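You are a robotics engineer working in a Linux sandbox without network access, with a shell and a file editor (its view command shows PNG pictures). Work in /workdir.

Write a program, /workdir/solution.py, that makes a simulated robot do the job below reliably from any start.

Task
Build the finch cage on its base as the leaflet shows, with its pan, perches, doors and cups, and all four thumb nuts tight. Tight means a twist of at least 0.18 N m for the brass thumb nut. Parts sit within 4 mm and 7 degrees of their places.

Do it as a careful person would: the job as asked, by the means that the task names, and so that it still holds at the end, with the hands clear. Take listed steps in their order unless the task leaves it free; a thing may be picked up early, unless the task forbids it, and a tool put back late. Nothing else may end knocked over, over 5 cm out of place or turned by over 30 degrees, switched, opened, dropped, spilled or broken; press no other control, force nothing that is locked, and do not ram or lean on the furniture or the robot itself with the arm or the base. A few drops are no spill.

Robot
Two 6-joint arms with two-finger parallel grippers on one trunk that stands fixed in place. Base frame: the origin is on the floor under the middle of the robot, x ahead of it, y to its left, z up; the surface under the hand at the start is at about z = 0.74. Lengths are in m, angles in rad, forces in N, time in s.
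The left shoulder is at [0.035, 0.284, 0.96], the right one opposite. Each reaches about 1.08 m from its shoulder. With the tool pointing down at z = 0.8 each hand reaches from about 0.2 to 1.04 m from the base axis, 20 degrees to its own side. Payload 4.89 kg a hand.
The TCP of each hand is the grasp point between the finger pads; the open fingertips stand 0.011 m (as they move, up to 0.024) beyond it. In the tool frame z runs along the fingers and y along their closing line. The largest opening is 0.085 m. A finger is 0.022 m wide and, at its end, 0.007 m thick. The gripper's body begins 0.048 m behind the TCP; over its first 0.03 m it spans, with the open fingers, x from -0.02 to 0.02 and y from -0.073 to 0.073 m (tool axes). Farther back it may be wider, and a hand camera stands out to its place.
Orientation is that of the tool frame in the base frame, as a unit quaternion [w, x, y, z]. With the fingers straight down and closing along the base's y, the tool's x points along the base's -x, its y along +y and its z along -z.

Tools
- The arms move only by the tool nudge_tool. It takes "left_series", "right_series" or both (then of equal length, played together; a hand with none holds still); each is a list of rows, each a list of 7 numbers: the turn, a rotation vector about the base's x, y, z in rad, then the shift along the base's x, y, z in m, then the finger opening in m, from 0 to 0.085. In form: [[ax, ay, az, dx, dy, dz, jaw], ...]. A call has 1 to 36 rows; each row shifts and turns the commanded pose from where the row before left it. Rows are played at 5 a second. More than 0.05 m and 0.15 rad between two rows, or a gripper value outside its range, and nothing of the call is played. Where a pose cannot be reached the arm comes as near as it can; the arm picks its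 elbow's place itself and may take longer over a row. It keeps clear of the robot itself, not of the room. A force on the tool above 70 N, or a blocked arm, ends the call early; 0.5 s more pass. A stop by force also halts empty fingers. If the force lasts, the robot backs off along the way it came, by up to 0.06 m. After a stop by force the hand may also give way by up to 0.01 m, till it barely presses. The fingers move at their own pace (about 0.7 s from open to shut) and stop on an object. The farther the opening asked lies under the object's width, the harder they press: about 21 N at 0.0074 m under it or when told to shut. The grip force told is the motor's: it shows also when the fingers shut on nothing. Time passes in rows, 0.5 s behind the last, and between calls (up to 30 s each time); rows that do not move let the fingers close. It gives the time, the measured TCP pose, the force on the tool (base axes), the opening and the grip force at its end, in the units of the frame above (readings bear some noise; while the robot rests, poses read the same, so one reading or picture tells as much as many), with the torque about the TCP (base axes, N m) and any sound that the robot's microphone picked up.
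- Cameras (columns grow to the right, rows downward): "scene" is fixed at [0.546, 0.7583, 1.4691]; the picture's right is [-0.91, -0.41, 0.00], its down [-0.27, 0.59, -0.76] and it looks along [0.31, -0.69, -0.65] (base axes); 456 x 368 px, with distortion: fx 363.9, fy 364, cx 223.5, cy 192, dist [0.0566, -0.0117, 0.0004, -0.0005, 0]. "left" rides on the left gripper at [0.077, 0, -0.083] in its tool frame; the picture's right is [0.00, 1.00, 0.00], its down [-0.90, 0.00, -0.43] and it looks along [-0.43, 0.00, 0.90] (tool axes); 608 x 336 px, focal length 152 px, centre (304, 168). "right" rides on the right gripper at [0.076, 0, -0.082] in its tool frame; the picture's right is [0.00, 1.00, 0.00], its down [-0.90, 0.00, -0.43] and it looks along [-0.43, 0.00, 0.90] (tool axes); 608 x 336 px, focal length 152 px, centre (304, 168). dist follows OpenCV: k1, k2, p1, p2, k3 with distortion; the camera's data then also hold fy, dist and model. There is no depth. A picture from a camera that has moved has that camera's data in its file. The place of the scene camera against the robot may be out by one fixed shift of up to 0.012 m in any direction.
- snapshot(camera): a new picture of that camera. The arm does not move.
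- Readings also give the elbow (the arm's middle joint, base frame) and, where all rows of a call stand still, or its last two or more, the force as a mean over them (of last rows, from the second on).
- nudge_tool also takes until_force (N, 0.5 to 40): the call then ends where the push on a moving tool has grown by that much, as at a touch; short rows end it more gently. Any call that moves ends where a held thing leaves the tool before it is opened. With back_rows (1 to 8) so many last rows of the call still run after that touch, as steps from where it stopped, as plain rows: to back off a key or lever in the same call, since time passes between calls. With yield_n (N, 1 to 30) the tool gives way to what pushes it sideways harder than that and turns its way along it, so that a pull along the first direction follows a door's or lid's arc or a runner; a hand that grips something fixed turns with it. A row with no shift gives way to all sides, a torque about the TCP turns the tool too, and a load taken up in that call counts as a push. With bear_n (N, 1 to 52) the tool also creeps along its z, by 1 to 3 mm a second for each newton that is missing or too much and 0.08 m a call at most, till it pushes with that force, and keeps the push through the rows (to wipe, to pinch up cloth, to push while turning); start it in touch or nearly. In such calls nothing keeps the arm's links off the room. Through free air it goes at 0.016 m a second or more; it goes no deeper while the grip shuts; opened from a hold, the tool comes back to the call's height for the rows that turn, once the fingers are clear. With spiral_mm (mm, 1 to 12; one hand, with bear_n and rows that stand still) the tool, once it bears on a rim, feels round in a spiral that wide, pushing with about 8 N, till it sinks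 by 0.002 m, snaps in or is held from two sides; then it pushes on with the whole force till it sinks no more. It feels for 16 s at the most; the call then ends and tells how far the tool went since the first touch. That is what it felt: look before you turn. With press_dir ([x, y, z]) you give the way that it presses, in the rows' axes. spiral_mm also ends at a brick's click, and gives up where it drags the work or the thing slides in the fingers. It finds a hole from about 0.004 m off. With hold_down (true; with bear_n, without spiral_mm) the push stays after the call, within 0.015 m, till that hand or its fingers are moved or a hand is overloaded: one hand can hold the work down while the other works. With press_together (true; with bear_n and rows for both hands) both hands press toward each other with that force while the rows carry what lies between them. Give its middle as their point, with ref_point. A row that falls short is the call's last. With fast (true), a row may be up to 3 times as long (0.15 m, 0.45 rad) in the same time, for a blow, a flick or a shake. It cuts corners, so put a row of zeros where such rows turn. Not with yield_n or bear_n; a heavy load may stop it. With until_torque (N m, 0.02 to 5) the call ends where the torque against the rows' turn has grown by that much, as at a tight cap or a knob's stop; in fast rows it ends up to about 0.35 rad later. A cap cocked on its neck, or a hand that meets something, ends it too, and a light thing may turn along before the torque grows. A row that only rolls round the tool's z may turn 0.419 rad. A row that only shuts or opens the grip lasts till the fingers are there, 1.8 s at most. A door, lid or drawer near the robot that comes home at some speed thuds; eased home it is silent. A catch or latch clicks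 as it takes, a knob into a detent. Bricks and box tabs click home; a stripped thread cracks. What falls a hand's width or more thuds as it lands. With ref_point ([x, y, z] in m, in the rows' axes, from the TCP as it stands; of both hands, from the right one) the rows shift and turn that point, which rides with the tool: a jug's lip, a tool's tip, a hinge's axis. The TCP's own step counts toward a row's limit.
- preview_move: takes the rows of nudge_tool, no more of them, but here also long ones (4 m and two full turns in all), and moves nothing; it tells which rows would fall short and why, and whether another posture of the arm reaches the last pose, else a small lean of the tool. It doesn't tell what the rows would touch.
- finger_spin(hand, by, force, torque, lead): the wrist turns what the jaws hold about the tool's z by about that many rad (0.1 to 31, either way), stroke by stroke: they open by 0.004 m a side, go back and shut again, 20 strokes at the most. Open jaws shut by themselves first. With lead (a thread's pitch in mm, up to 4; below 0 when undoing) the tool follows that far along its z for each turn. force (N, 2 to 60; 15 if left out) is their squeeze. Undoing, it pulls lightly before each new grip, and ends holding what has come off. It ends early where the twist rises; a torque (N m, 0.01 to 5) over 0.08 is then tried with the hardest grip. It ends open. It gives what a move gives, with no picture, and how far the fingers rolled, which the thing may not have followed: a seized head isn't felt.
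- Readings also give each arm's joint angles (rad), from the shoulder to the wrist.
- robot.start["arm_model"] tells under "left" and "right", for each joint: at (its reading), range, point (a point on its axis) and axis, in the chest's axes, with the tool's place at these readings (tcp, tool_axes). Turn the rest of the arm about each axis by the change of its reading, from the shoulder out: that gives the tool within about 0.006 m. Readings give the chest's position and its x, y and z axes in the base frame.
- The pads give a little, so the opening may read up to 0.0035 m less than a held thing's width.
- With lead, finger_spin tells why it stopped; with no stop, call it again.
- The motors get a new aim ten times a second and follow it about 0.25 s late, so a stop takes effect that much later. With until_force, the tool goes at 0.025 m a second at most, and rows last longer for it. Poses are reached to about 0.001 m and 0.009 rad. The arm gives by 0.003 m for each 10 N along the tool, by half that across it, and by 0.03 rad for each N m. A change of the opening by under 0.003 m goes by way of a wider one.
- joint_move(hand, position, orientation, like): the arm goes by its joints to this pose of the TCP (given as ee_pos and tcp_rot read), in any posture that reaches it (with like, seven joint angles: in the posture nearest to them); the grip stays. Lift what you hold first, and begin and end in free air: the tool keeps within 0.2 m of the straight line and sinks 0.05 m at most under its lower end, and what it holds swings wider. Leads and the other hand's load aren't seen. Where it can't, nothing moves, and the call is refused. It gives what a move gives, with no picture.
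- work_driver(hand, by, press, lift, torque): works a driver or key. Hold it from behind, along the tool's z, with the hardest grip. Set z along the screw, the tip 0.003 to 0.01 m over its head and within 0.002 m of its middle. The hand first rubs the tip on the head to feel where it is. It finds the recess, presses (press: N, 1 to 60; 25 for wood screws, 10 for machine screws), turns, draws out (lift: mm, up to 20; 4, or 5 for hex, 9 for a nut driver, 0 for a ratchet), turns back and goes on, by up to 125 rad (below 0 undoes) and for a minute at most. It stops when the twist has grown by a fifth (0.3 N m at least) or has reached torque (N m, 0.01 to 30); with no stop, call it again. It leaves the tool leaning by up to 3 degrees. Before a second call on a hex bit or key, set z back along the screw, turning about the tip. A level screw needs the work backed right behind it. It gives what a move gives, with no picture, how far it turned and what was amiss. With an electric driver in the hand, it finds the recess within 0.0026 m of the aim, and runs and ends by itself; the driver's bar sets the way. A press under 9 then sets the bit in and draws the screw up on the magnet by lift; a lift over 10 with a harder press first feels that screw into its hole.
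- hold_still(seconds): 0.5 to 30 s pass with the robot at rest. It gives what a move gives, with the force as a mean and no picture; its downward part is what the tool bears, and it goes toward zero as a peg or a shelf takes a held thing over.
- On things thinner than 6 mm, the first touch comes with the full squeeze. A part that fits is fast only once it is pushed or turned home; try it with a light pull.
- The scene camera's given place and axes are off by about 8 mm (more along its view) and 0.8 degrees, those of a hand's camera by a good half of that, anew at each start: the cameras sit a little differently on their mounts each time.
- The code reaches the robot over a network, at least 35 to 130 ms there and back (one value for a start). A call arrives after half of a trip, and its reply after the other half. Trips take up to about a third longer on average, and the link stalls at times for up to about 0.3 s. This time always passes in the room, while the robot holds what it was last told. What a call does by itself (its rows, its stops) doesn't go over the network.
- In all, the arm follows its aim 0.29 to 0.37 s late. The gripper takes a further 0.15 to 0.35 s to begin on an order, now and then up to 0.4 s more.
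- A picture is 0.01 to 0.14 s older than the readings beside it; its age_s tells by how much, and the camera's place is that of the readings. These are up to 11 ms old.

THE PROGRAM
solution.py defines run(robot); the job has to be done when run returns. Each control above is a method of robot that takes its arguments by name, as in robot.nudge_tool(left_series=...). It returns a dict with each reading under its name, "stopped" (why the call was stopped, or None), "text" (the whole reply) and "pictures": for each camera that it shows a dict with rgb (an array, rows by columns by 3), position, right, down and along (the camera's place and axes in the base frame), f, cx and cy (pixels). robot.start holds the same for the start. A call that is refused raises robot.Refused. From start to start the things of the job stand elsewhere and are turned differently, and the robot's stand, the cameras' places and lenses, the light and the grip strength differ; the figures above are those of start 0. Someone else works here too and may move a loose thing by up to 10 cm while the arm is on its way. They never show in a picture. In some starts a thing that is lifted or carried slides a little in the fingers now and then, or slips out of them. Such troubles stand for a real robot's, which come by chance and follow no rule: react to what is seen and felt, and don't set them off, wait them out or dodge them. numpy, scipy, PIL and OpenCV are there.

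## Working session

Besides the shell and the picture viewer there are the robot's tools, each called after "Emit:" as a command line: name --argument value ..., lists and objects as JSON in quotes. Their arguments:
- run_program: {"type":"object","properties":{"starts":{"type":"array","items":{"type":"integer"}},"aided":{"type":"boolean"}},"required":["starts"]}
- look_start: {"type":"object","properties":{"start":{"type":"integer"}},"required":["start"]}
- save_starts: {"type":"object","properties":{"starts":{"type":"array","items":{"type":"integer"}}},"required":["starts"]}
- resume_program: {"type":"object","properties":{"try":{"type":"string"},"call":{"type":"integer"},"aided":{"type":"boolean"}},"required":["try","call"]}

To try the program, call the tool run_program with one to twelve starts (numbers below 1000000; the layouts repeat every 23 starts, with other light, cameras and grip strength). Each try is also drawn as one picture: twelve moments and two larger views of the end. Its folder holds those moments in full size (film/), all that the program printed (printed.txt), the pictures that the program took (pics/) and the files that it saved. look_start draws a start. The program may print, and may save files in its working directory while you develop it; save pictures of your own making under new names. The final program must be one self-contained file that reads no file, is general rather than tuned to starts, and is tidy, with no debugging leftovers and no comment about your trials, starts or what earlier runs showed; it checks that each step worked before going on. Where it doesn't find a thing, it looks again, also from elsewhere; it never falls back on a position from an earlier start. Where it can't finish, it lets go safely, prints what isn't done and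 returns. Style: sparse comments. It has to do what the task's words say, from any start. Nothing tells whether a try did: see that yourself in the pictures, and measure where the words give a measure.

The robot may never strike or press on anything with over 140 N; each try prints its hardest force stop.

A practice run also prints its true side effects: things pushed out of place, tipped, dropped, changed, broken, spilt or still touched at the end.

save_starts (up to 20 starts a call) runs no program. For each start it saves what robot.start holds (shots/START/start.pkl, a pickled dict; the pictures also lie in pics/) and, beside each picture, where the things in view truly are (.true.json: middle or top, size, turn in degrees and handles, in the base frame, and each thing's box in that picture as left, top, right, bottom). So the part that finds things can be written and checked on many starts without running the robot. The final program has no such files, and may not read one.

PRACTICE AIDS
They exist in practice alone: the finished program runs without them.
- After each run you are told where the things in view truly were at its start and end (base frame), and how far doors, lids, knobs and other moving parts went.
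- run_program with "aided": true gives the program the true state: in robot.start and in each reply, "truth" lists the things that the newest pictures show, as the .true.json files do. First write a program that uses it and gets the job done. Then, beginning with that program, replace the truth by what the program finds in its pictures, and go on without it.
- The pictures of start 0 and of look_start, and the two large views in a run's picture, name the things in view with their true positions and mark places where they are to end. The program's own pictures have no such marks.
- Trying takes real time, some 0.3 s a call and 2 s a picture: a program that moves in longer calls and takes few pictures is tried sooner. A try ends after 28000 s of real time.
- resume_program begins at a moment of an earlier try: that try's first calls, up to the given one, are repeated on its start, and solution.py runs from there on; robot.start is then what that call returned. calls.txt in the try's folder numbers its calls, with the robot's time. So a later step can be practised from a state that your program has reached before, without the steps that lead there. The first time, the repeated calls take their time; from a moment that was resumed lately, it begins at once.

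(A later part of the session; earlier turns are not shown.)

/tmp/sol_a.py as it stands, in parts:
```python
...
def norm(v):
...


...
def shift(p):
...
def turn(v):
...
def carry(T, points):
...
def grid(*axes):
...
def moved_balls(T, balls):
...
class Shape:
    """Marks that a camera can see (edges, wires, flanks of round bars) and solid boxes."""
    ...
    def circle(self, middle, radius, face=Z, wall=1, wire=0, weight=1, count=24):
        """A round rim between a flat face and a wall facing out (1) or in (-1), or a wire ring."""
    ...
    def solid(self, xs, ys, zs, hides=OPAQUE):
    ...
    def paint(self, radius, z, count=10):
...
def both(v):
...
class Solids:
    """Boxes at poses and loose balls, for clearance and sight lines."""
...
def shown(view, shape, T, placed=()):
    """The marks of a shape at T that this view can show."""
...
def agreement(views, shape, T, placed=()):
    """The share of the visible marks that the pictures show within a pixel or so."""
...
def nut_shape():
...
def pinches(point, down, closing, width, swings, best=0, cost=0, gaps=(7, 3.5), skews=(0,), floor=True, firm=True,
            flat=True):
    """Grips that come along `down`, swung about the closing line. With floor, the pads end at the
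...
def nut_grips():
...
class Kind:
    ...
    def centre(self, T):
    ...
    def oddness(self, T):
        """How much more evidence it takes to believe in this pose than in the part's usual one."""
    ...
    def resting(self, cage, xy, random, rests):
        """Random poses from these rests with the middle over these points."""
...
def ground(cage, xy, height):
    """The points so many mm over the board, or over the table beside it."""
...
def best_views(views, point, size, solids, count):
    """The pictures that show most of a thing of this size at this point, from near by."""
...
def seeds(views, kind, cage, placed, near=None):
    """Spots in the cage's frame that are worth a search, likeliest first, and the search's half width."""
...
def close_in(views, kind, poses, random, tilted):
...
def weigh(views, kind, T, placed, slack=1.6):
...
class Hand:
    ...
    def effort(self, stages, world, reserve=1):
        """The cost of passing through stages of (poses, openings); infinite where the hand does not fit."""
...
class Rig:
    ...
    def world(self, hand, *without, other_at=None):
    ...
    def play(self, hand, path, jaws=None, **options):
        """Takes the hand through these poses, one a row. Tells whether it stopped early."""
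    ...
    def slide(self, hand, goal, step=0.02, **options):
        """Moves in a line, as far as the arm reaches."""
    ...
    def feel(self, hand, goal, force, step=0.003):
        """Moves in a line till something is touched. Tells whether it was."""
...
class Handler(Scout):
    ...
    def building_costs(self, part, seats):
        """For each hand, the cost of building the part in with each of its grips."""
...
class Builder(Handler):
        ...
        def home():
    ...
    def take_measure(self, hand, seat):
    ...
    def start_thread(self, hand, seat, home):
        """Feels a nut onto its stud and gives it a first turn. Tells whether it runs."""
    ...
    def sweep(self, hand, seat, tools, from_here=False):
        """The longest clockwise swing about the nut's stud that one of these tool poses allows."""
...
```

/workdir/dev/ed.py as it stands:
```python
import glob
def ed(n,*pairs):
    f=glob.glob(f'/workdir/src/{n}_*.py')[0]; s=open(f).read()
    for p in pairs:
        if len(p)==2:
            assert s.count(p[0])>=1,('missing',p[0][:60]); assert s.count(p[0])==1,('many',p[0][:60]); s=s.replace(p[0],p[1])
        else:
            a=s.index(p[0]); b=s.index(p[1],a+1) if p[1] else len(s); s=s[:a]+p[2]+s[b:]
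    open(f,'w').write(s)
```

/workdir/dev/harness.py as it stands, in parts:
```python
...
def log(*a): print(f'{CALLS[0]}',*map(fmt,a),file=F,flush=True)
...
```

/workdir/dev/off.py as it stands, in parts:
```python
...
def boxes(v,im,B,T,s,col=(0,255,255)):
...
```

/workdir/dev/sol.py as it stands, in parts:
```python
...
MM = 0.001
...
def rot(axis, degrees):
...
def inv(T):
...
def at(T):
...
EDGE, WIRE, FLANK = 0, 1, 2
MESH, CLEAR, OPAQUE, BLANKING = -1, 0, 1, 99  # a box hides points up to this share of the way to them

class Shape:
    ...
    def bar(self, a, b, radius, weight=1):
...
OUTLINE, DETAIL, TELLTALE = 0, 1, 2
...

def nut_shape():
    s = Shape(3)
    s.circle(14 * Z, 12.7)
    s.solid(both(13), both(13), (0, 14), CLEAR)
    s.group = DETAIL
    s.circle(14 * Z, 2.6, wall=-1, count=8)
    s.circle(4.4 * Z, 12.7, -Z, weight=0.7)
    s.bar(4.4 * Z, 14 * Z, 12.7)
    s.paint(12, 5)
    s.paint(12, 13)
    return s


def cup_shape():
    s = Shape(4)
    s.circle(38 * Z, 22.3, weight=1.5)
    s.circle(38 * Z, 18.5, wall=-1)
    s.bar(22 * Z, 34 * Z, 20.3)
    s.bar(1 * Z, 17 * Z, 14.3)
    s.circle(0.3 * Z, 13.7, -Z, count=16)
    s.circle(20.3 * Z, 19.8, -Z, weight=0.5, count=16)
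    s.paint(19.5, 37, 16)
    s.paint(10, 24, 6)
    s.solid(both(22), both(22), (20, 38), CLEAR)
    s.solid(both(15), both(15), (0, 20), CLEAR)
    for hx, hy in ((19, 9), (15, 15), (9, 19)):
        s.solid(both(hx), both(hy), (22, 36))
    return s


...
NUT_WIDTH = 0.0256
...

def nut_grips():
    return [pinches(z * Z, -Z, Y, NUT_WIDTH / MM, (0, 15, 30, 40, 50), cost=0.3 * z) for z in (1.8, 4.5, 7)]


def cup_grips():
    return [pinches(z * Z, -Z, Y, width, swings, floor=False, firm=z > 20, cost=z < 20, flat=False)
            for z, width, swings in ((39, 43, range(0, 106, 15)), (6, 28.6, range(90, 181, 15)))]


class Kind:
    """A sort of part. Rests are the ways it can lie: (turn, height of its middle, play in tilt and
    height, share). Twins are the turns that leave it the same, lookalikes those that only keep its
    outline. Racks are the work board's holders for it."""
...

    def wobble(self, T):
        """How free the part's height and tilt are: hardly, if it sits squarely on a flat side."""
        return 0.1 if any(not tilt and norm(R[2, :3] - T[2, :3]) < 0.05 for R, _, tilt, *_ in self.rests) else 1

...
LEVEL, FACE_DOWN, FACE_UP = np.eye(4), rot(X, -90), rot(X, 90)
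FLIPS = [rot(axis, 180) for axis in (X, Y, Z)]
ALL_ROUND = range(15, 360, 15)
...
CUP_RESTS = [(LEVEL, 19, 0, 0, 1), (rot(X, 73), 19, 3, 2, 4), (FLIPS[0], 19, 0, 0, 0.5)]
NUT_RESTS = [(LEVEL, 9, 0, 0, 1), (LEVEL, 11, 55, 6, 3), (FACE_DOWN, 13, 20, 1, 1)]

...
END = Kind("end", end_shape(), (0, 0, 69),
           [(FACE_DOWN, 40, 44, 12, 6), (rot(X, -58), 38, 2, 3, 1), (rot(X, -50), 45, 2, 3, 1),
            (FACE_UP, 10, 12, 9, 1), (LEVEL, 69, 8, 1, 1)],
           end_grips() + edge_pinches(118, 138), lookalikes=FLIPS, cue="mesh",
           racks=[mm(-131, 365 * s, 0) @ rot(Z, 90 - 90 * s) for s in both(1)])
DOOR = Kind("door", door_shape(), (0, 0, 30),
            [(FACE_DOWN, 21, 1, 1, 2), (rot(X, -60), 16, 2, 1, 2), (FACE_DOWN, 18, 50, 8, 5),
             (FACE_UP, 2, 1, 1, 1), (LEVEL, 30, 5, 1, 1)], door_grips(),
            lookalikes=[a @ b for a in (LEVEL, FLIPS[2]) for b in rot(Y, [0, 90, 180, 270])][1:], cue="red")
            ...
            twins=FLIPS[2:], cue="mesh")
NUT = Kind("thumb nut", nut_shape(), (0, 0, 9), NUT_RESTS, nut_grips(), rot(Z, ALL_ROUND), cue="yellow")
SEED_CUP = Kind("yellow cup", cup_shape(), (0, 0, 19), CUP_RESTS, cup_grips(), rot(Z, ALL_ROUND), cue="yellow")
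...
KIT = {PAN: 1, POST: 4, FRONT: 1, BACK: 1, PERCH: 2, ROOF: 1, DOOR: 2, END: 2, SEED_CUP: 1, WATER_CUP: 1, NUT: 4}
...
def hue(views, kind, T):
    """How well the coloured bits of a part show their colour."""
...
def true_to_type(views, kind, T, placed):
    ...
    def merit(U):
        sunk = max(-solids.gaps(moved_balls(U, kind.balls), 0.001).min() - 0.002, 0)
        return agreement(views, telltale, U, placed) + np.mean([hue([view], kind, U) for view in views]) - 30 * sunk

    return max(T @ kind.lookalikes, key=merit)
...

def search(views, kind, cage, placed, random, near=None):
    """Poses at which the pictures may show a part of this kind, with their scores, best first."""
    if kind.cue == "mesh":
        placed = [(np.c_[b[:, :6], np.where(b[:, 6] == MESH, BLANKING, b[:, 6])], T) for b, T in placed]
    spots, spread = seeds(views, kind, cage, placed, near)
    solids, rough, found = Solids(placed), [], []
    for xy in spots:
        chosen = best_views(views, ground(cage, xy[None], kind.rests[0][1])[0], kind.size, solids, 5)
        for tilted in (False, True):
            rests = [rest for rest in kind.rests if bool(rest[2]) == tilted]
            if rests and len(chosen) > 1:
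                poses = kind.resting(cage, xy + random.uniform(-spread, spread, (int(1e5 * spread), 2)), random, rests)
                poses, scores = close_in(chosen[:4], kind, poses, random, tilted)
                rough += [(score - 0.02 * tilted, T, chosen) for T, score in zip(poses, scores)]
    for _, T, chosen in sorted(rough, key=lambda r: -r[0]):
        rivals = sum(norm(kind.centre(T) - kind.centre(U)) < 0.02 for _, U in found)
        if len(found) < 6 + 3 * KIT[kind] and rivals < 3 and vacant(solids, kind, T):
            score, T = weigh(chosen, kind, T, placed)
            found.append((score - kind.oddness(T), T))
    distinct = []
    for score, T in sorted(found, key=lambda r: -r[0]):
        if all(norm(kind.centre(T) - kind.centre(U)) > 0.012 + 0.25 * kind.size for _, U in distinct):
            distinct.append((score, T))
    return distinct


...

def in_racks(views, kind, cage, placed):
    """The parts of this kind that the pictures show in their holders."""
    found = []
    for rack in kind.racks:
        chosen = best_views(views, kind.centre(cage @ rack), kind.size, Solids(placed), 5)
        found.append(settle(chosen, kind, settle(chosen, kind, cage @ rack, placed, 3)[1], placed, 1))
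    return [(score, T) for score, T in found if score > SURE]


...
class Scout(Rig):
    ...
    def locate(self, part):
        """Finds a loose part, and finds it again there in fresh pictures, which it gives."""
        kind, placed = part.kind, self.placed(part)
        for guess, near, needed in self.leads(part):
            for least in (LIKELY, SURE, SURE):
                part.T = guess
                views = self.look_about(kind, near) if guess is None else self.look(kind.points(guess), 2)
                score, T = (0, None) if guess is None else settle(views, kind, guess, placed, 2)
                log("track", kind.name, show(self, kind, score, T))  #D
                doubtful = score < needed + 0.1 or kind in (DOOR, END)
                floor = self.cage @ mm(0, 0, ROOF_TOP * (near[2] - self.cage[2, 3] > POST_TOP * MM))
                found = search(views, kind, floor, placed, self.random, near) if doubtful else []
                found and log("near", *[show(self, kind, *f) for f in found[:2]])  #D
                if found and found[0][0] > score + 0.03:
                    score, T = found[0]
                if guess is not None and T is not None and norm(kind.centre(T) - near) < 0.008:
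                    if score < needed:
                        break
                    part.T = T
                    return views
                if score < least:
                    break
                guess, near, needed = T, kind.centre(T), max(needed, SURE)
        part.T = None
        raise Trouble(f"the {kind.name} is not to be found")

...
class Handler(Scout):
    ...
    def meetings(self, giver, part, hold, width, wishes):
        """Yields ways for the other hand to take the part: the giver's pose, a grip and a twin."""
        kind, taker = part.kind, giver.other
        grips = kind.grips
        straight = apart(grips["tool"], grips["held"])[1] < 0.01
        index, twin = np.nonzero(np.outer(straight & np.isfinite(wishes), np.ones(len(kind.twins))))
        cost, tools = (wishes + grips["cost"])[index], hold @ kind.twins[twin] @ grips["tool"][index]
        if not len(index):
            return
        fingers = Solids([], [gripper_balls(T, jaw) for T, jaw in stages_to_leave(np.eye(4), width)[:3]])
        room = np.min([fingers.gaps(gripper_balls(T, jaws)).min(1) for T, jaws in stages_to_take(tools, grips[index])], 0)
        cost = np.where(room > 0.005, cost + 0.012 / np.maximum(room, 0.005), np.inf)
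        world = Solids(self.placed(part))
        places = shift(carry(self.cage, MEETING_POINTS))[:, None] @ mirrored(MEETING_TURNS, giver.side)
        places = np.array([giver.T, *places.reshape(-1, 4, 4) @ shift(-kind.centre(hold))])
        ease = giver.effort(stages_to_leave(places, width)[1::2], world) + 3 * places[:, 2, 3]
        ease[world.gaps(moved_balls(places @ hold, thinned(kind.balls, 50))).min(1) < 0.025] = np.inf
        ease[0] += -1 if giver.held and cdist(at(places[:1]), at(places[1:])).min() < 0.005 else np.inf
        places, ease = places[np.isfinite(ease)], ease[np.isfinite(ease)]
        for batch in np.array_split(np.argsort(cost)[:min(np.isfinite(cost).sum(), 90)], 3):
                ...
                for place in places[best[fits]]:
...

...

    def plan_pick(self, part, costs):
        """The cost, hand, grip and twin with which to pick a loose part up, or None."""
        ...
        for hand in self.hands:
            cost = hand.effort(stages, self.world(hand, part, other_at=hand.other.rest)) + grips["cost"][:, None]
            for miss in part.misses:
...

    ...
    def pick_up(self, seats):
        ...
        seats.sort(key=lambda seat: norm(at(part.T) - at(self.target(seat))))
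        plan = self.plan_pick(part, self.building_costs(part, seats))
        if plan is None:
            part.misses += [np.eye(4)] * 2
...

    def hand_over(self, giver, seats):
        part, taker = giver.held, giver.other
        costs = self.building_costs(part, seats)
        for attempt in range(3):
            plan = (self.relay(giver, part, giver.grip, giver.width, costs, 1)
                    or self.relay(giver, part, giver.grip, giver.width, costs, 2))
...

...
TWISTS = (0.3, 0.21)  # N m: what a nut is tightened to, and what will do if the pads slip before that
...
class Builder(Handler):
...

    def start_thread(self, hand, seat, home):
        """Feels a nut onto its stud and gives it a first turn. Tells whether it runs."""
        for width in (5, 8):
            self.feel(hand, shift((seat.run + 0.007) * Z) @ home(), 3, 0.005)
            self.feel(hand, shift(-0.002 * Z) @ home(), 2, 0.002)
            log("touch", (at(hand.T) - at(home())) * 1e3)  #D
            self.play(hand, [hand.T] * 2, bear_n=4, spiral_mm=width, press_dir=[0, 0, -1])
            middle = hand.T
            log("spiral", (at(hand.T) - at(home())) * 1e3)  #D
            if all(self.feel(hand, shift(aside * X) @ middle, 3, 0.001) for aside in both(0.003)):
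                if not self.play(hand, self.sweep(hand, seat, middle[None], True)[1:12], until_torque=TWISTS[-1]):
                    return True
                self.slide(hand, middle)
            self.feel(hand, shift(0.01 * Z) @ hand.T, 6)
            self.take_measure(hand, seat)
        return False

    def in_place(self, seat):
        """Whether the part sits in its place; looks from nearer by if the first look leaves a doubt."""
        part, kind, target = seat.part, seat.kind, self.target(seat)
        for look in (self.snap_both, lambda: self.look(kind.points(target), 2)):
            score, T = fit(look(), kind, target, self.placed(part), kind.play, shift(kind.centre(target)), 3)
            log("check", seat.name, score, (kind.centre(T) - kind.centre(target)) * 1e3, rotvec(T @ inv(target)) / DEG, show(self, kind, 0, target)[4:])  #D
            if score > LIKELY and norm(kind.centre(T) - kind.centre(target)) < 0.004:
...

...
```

View /tmp/a.png

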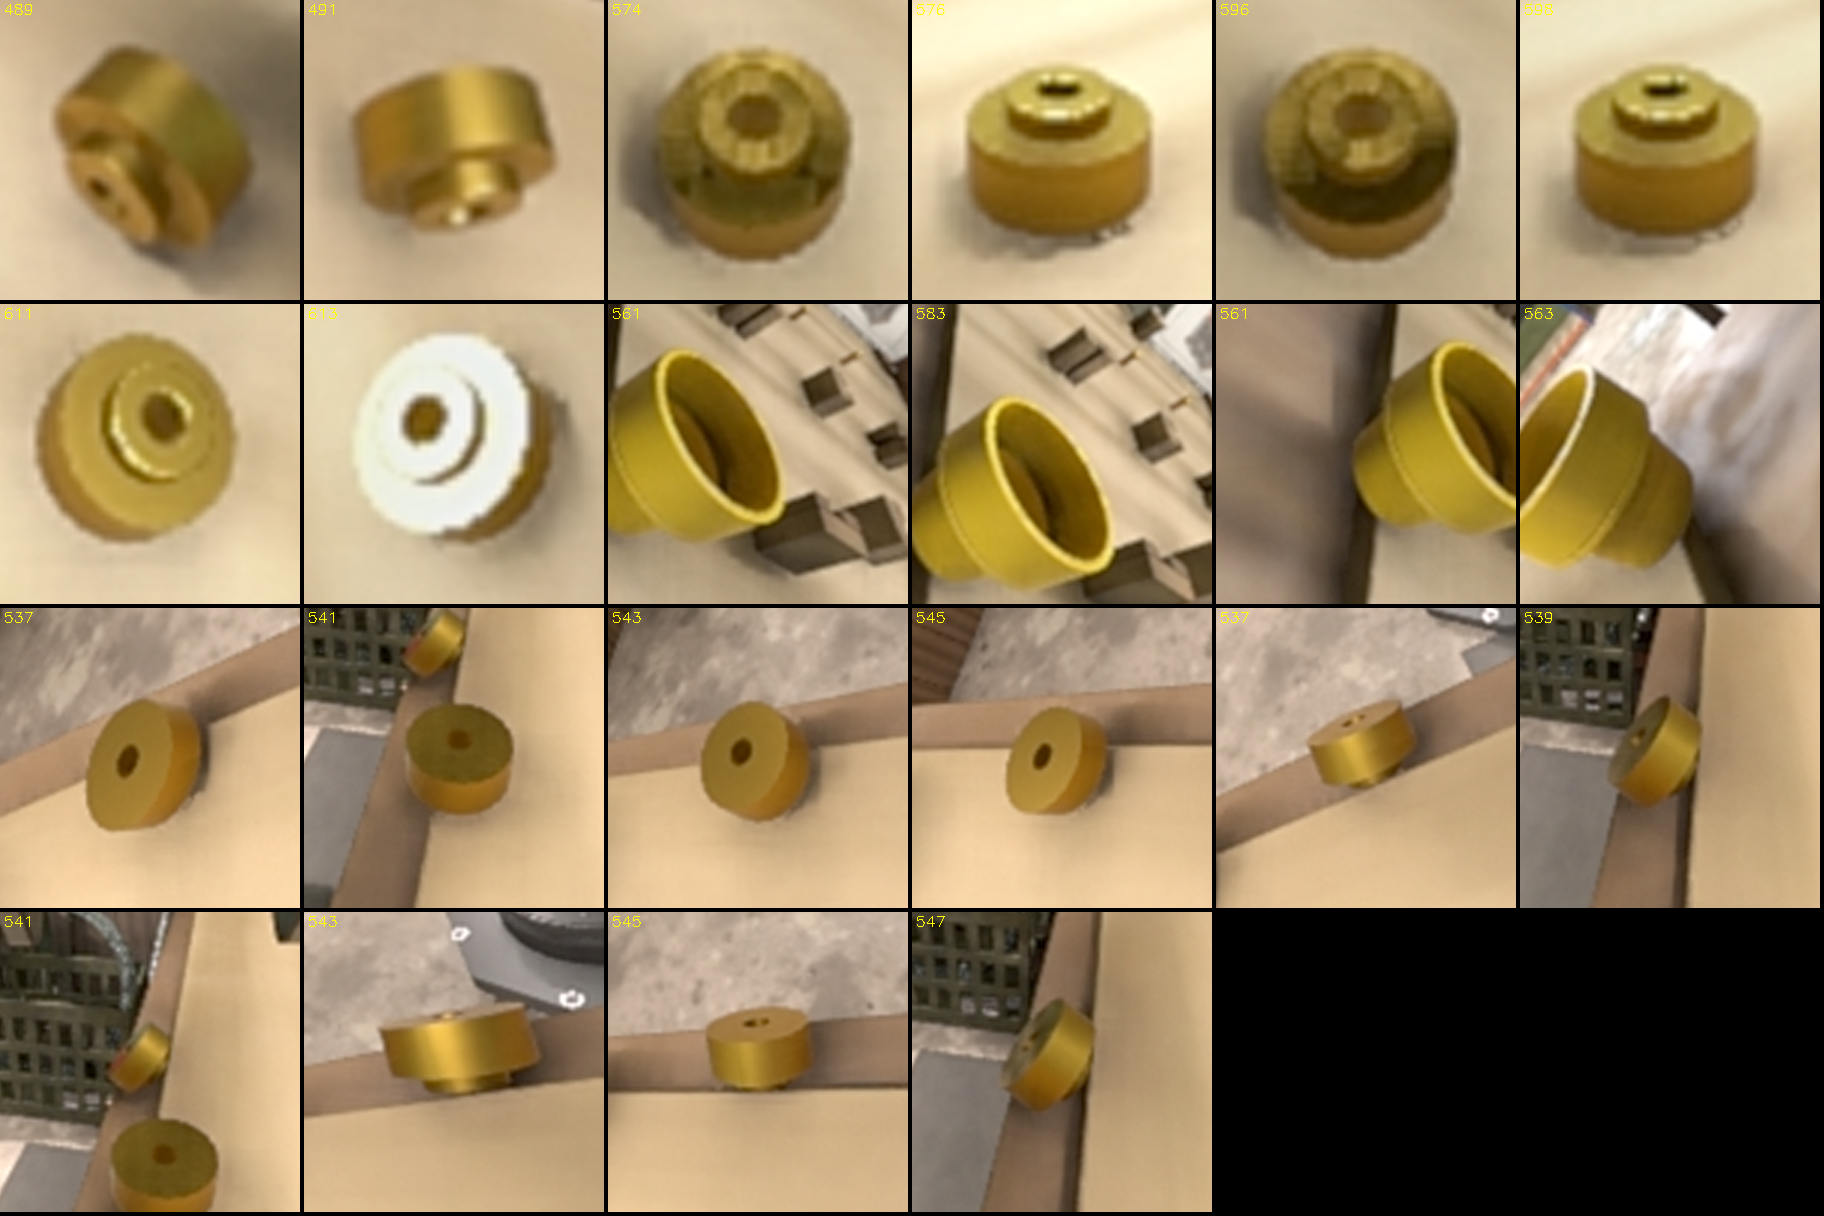

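```bash
cd /workdir; awk '$1>=119 && $1<=140' runs/022_start10/log.txt | grep -v " mv " | cut -c1-170; grep -E "stock (thumb|post|door)" runs/022_start10/log.txt runs/022_start8/log.txt | cut -c1-250; cd dev; cat > /tmp/e.py <<'E'
from ed import ed
ed(20,("MESH, CLEAR, OPAQUE, BLANKING = -1, 0, 1, 99","MESH, CLEAR, OPAQUE, BLANKING = -1, 0, 1, 99"))
ed(40,("def nut_shape():","def cup_shape",'''def nut_shape():
    s = Shape(3)
    s.circle(14 * Z, 12.7)
    s.circle(4.2 * Z, 12.7, -Z)
    s.bar(4.2 * Z, 14 * Z, 12.7)
    s.group = TELLTALE
    s.circle(14 * Z, 2.6, wall=-1, weight=1.5, count=8)
    s.circle(0 * Z, 3, -Z, wall=-1, count=8)
    s.circle(0 * Z, 7, -Z, count=12)
    s.bar(0 * Z, 4.2 * Z, 7)
    s.paint(11, 5)
    s.paint(11, 13)
    s.solid(both(5), both(5), (0, 4.2))
    for hx, hy in ((12.3, 5), (9.4, 9.4), (5, 12.3)):
        s.solid(both(hx), both(hy), (4.2, 14))
    return s


'''))
ed(41,("def nut_grips():","def cup_grips",'''def nut_grips():
    width, swings = NUT_WIDTH / MM, (0, 15, 30, 40, 50)
    grips = [pinches(z * Z, -Z, Y, width, swings, cost=0.3 * z) for z in (1.8, 4.5)]
    grips.append(pinches(12.2 * Z, Z, Y, width, swings, firm=False))
    for swing, depth, aside in grid(range(0, 136, 15), (4, 8), (-6, 0, 6)):
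        side, _, up = rot(Y, swing)[:3, :3].T
        grips.append(pinches(9 * Z + aside * side - depth * up, -up, Y, width, (0,), gaps=(5,), firm=swing < 100,
                             cost=3.5 - depth / 8 + abs(aside) / 12))
    return grips


'''))
ed(42,("NUT_RESTS = [(LEVEL, 9, 0, 0, 1), (LEVEL, 11, 55, 6, 3), (FACE_DOWN, 13, 20, 1, 1)]","NUT_RESTS = [(LEVEL, 9.1, 0, 0, 1), (FLIPS[0], 4.9, 0, 0, 1), (LEVEL, 11, 95, 5, 1)]"),
('''nut_shape(), (0, 0, 9), NUT_RESTS, nut_grips(), rot(Z, ALL_ROUND), cue="yellow")''','''nut_shape(), (0, 0, 9.1), NUT_RESTS, nut_grips(), rot(Z, ALL_ROUND), FLIPS[:1], "yellow")'''))
ed(45,("""        sunk = max(-solids.gaps(moved_balls(U, kind.balls), 0.001).min() - 0.002, 0)
        return agreement(views, telltale, U, placed) + np.mean([hue([view], kind, U) for view in views]) - 30 * sunk
""","""        sunk_or_afloat = max(abs(solids.gaps(moved_balls(U, kind.balls), 0.005).min()) - 0.002, 0)
        colour = np.mean([hue([view], kind, U) for view in views])
        return agreement(views, telltale, U, placed) + colour - 30 * sunk_or_afloat
"""),
("def search(","def in_racks",'''def blanked(placed, kind):
    """The placed things, with whatever could pass for this kind of part struck out of the pictures."""
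    def blank(boxes):
        yellow = kind.cue == "yellow" and any(boxes is k.shape.boxes for k in KIT if k.cue == "yellow")
        mesh = (boxes[:, 6] == MESH) & (kind.cue == "mesh")
        return np.c_[boxes[:, :6], np.where(mesh | yellow, BLANKING, boxes[:, 6])]

    return [(blank(boxes), T) for boxes, T in placed]


def search(views, kind, cage, placed, random, near=None):
    """Poses at which the pictures may show a part of this kind, with their scores, best first."""
    placed = blanked(placed, kind)
    spots, spread = seeds(views, kind, cage, placed, near)
    solids, rough, tried, found = Solids(placed), [], [], []
    for xy in spots:
        chosen = best_views(views, ground(cage, xy[None], kind.rests[0][1])[0], kind.size, solids, 5)
        for tilted in (False, True):
            rests = [rest for rest in kind.rests if bool(rest[2]) == tilted]
            if rests and len(chosen) > 1:
                poses = kind.resting(cage, xy + random.uniform(-spread, spread, (int(1e5 * spread), 2)), random, rests)
                poses, scores = close_in(chosen[:4], kind, poses, random, tilted)
                rough += [(score - 0.02 * tilted, T, chosen) for T, score in zip(poses, scores)]
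    for _, T, chosen in sorted(rough, key=lambda r: -r[0]):
        rivals = [U for U in tried if norm(kind.centre(T) - kind.centre(U)) < 0.02]
        fresh = len(rivals) < 4 and all(kind.unlike(T, U) > 0.0025 for U in rivals)
        if len(tried) < 8 + 3 * KIT[kind] and fresh and vacant(solids, kind, T):
            tried.append(T)
            score, T = weigh(chosen, kind, T, placed)
            second_sight = sorted(len(shown(view, kind.shape, T, placed)) for view in chosen)[-2]
            found.append((score * min(1, 5 * second_sight / len(kind.shape.marks)) - kind.oddness(T), T))
    distinct = []
    for score, T in sorted(found, key=lambda r: -r[0]):
        if all(norm(kind.centre(T) - kind.centre(U)) > 0.012 + 0.25 * kind.size for _, U in distinct):
            distinct.append((score, T))
    return distinct


def vacant(solids, kind, T):
    """Whether a part could lie there without sharing the place of something else or hanging in the air."""
    gaps = solids.gaps(moved_balls(T, kind.balls), 0.05)
    return (gaps < -0.004).mean() < 0.1 and (gaps < -0.0015).mean() < 0.4 and gaps.min() < min(kind.size, 0.045)


'''))
ed(42,("    def wobble(self, T):",'''    def unlike(self, T, U):
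        """How far the part's outline at one pose strays from that at the other."""
        marks = self.shape.marks[self.shape.marks[:, 15] == OUTLINE]
        moved = carry(inv(U) @ T, marks[:, :3])
        nearest = marks[cdist(moved, marks[:, :3]).argmin(1)]
        away = moved - nearest[:, :3]
        return np.maximum(norm(np.cross(away, nearest[:, 3:6])), norm(away) - 0.004).max()

    def wobble(self, T):'''))
ed(60,("kind in (DOOR, END)","kind in (DOOR, END, NUT) or part.misses"))
ed(70,("cost = hand.effort(stages, self.world(hand, part, other_at=hand.other.rest)) + grips","cost = hand.effort(stages, self.world(hand, part, other_at=hand.other.rest), reserve) + grips"),
("def plan_pick(self, part, costs):","def plan_pick(self, part, costs, reserve):"),
("        plan = self.plan_pick(part, self.building_costs(part, seats))\n","        costs = self.building_costs(part, seats)\n        plan = self.plan_pick(part, costs, 1) or self.plan_pick(part, costs, 0.3)\n"),
("np.where(room > 0.005, cost + 0.012 / np.maximum(room, 0.005), np.inf)","np.where(room > 0.0035, cost + 0.012 / np.maximum(room, 0.0035), np.inf)"))
ed(80,("    def start_thread(","    def in_place",'''    def start_thread(self, hand, seat, home):
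        """Feels a nut onto its stud and gives it a first turn. Tells whether it runs."""
        def on_stud():
            return all(self.feel(hand, T, 3, 0.001) for T in shift(np.outer(both(0.002), X)) @ hand.T)

        for width in (5, 8):
            self.feel(hand, shift((seat.run + 0.007) * Z) @ home(), 3, 0.005)
            self.feel(hand, shift(-0.002 * Z) @ home(), 2, 0.002)
            log("touch", (at(hand.T) - at(home())) * 1e3)  #D
            caught = hand.T[2, 3] < home()[2, 3] + 0.0015 and on_stud()
            if not caught:
                self.play(hand, [hand.T] * 2, bear_n=4, spiral_mm=width, press_dir=[0, 0, -1])
                log("spiral", (at(hand.T) - at(home())) * 1e3)  #D
            if caught or on_stud():
                start = hand.T
                if not self.play(hand, self.sweep(hand, seat, start[None], True)[1:12], until_torque=TWISTS[-1]):
                    return True
                self.slide(hand, start)
            self.feel(hand, shift(0.01 * Z) @ hand.T, 6)
            self.take_measure(hand, seat)
        return False

'''))
E
python3 - < /tmp/e.py; grep -h -A3 "touch" ../runs/022_start{8,18,10}/log.txt | grep -E "touch \[|spiral" | paste - - ; cat fake.py
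```

```text
119 check pan 0.79 [-0.2 -2.0 -0.9] [-0.2 -0.3 -0.1] [-31,0,18]t0E[0,2,1]
119 == rear left post 237s cpu91 20:13
124 track post 0.53[5,226,72]t0E[0,1,-1]
124 near 0.59[10,263,72]t0E[5,-24,-1] 0.58[81,40,72]t0E[76,-185,-1]
128 track post 0.49[8,266,72]t0E[3,-22,-1]
128 near 0.61[113,352,72]t0E[108,64,-1] 0.61[7,225,72]t0E[2,-1,-1]
132 track post 0.53[114,352,72]t0E[109,65,-1]
132 near 0.58[139,384,72]t0E[134,96,-1] 0.55[98,411,72]t0E[93,123,-1]
138 track post -
138 near 0.64[5,225,72]t0E[0,-1,-1] 0.58[31,242,72]t0E[26,16,-1]
runs/022_start10/log.txt:52 stock post 0.72[5,-225,72]t0E[0,-1,-1] 0.71[5,225,72]t0E[0,0,-1] 0.69[5,-287,72]t0E[0,-1,-1] 0.68[5,287,72]t0E[0,0,-1] 0.41[293,-270,-2]t90E[289,17,-75]
runs/022_start10/log.txt:52 stock door 0.63[-230,296,21]t90E[0,0,-1] 0.46[58,280,18]t91E[4,-3,-3] 0.38[-203,291,20]t86E[27,-5,-2]
runs/022_start10/log.txt:52 stock thumb nut 0.85[-66,184,9]t0 0.84[-240,-175,9]t0 0.80[4,-346,9]t0 0.71[-256,-117,1]t55 0.53[50,452,5]t82
runs/022_start10/log.txt:98 stock post 0.74[5,226,72]t0E[0,0,-1] 0.73[4,-225,72]t0E[0,-1,-1] 0.72[5,287,72]t0E[0,0,-1] 0.69[5,-287,72]t0E[0,-1,-1] 0.45[179,315,10]t90E[174,27,-63]
runs/022_start10/log.txt:98 stock door 0.72[-230,296,21]t91E[0,0,-1] 0.55[56,278,20]t91E[1,-4,-2] 0.53[21,-28,32]t55E[-40,-311,12]
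runs/022_start10/log.txt:98 stock thumb nut 0.86[-66,184,9]t0 0.81[3,-346,9]t0 0.62[-242,-175,8]t116 0.52[-252,-116,0]t102 0.50[50,471,3]t97
runs/022_start8/log.txt:52 stock post 0.71[5,-287,72]t0E[0,0,-1] 0.71[5,225,72]t0E[-1,0,-1] 0.70[5,287,72]t0E[-1,0,-1] 0.69[5,-225,72]t0E[0,0,-1] 0.53[-89,9,22]t89E[-94,-216,-51]
runs/022_start8/log.txt:52 stock door 0.61[-226,250,22]t90E[-1,0,0] 0.43[-211,323,-2]t89E[0,3,-1] 0.38[-245,230,21]t87E[-20,-20,-1]
runs/022_start8/log.txt:52 stock thumb nut 0.79[43,-158,9]t0 0.78[-208,-324,9]t0 0.78[-37,175,9]t0 0.68[-36,376,9]t0 0.67[241,365,9]t0
runs/022_start8/log.txt:98 stock post 0.73[5,224,72]t0E[-1,0,-1] 0.70[5,287,72]t0E[-1,0,-1] 0.70[5,-287,72]t0E[0,0,-1] 0.68[5,-225,72]t0E[0,0,-1] 0.51[-227,10,10]t90E[-232,-215,-63]
runs/022_start8/log.txt:98 stock door 0.69[-226,250,22]t90E[-1,0,0] 0.46[28,-19,27]t52E[260,-269,23] 0.44[-211,323,0]t88E[0,3,0]
runs/022_start8/log.txt:98 stock thumb nut 0.83[43,-158,9]t0 0.81[-37,175,9]t0 0.78[-208,-323,9]t0 0.71[-37,375,9]t0 0.51[266,370,5]t54
492 touch [0.5 -0.1 -0.2]	493 spiral [0.8 -0.0 -0.2]
524 touch [0.5 0.4 -0.8]	525 spiral [1.2 0.5 -1.0]
556 touch [-0.5 -0.1 0.2]	557 spiral [-0.0 0.3 0.1]
588 touch [-0.3 -0.2 -0.6]	589 spiral [0.0 -0.2 -0.6]
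420 touch [0.0 -0.1 -0.5]	421 spiral [0.5 -0.1 -0.5]
452 touch [0.1 -0.2 -0.5]	453 spiral [1.2 0.5 -0.2]
484 touch [0.3 0.1 -0.4]	485 spiral [0.0 -0.3 -0.5]
516 touch [0.2 -0.4 -0.4]	517 spiral [-0.3 -0.7 -0.6]
485 touch [0.4 0.2 -0.9]	486 spiral [1.0 0.4 -0.6]
517 touch [-0.1 -0.0 -0.5]	518 spiral [0.1 -0.1 -0.6]
# kinematic test of the planner: python3 fake.py layout.. 
from off import *
import harness,traceback
from harness import log
import sol
class Fake:
    Refused=RuntimeError
    def __init__(s):
        s.start=dict(pickle.load(open('/workdir/shots/0/start.pkl','rb'))); s.t=0; s.state=dict(s.start); s.b=None; s.turned=0
    def nudge_tool(s,**kw):
        for h in SIDES:
            if h+'_series' in kw:
                w,x,y,z=s.state[h+'_tcp_rot']; T=pose(Rotation.from_quat([x,y,z,w]).as_matrix(),s.state[h+'_ee_pos']); stop=None
                for r in kw[h+'_series']:
                    k=3 if kw.get('fast') else 1
                    assert norm(r[:3])<=.15*k and norm(r[3:6])<=.05*k,r
                    s.t+=.2
                    if 'until_torque' in kw:
                        s.turned+=norm(r[:3])
                        if s.turned>6.1*2*np.pi: stop='torque grew'; break
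                    T=pose((turn(r[:3])@T)[:3,:3],at(T)+r[3:6])
                hand=[x for x in s.b.hands if x.name==h][0]
                q=Rotation.from_matrix(T[:3,:3]).as_quat(); s.state[h+'_tcp_rot']=[q[3],*q[:3]]; s.state[h+'_ee_pos']=at(T)
                W=[w for w in WIDTHS if abs(max(0,w-SQUEEZE)-r[6])<1e-6]
                s.state[h+'_width']=r[6] if not W else hand.hold['width'] if hand.held else s.want if s.want in W else W[0]
        s.t+=.7
        return dict(s.state,stopped=stop,time_s=s.t)
WIDTHS=sorted({float(w) for k in KIT for w in k.grips['width']})
class B(Builder):
    def snap(s,h): return type('V',(),dict(T=h.T@CAMERA))
    def locate(s,p):
        if p.T is None:
            if p.fell_from is None: raise Trouble('unknown')
            p.T=s.lastT; p.fell_from=None
        v=s.look(p.kind.points(p.T),2)
        if len(v)<2: s.notes.append('fewviews '+p.kind.name)
        return v
    def confirm(s,*a): pass
    def measure(s,*a): pass
    def follow_base(s,*a): pass
    def refit(s,*a): return 1
    def check(s,*a): pass
    def let_go(s,h): s.lastT=h.T@h.grip; super().let_go(h)
    def close_on(s,h,p,T,g): s.fake.want=float(g['width']); s.fake.turned=0; super().close_on(h,p,T,g)
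    def hand_over(s,g,seats): s.notes.append('HO:'+g.held.kind.name); return super().hand_over(g,seats)
    def aim(s,*a):
        r=super().aim(*a)
        if not r: s.notes.append('noaim')
        elif a[0].other.held: log('watch',norm(at(a[0].T@CAMERA)-a[1].mean(0)),unit(at(a[0].T@CAMERA)-a[1].mean(0))@a[0].other.T[:3,1])
        return r
    def add(s,seats):
        try: super().add(seats)
        except Trouble as t:
            if os.environ.get('DBG'): raise KeyError(s)
            s.notes.append(f'[{seats[0].name}: {t}]'); raise
def make(n):
    f=Fake(); b=B(harness.Spy(f)); f.b=b; b.fake=f; b.notes=[]; b.unseen=[]
    b.cage,Ts=pickle.load(open(f'/workdir/dev/layouts/{n}.pkl','rb'))
    for p,T in zip(b.parts,Ts): p.T=T
    return b
def skip(b,seats):
    for h in b.hands: h.held=None
    for s in seats:
        if not s.part: s.part=[p for p in b.parts if p.kind is s.kind and not p.built][0]
        s.part.T=b.target(s); s.part.built=s.done=True
sol.print=lambda *a:None
harness.QUIET=True
if __name__=='__main__':
  only=[a for a in sys.argv[1:] if not a.isdigit()]
  for n in [a for a in sys.argv[1:] if a.isdigit()]:
    harness.F=open(f'/tmp/fake{n}.log','w'); b=make(n); t=time.time(); allseats=b.seats
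    for g in list(b.steps):
        b.seats=g; b.steps=[g]; kind=g[0].kind
        if not only or any(o in kind.name for o in only):
            try: b.build()
            except Trouble: b.notes.append('FAILED '+kind.name)
        skip(b,b.seats)
    print(n,f'cpu{time.time()-t:.0f} sim{b.fake.t:.0f}',*[k+(f'x{c}' if (c:=len(list(g)))>1 else '') for k,g in itertools.groupby(b.notes)],flush=True)
```

```bash
cd /workdir; ls; wc -l src/*.py
```

```text
dev
pics
runs
shots
solution.py
src
start0
   206 src/10_geom.py
   145 src/20_shape.py
   287 src/30_vision.py
   203 src/40_parts.py
    93 src/41_grips.py
   143 src/42_kinds.py
   187 src/45_find.py
   250 src/50_rig.py
   173 src/60_scout.py
   196 src/70_handle.py
   222 src/80_build.py
  2105 total
```

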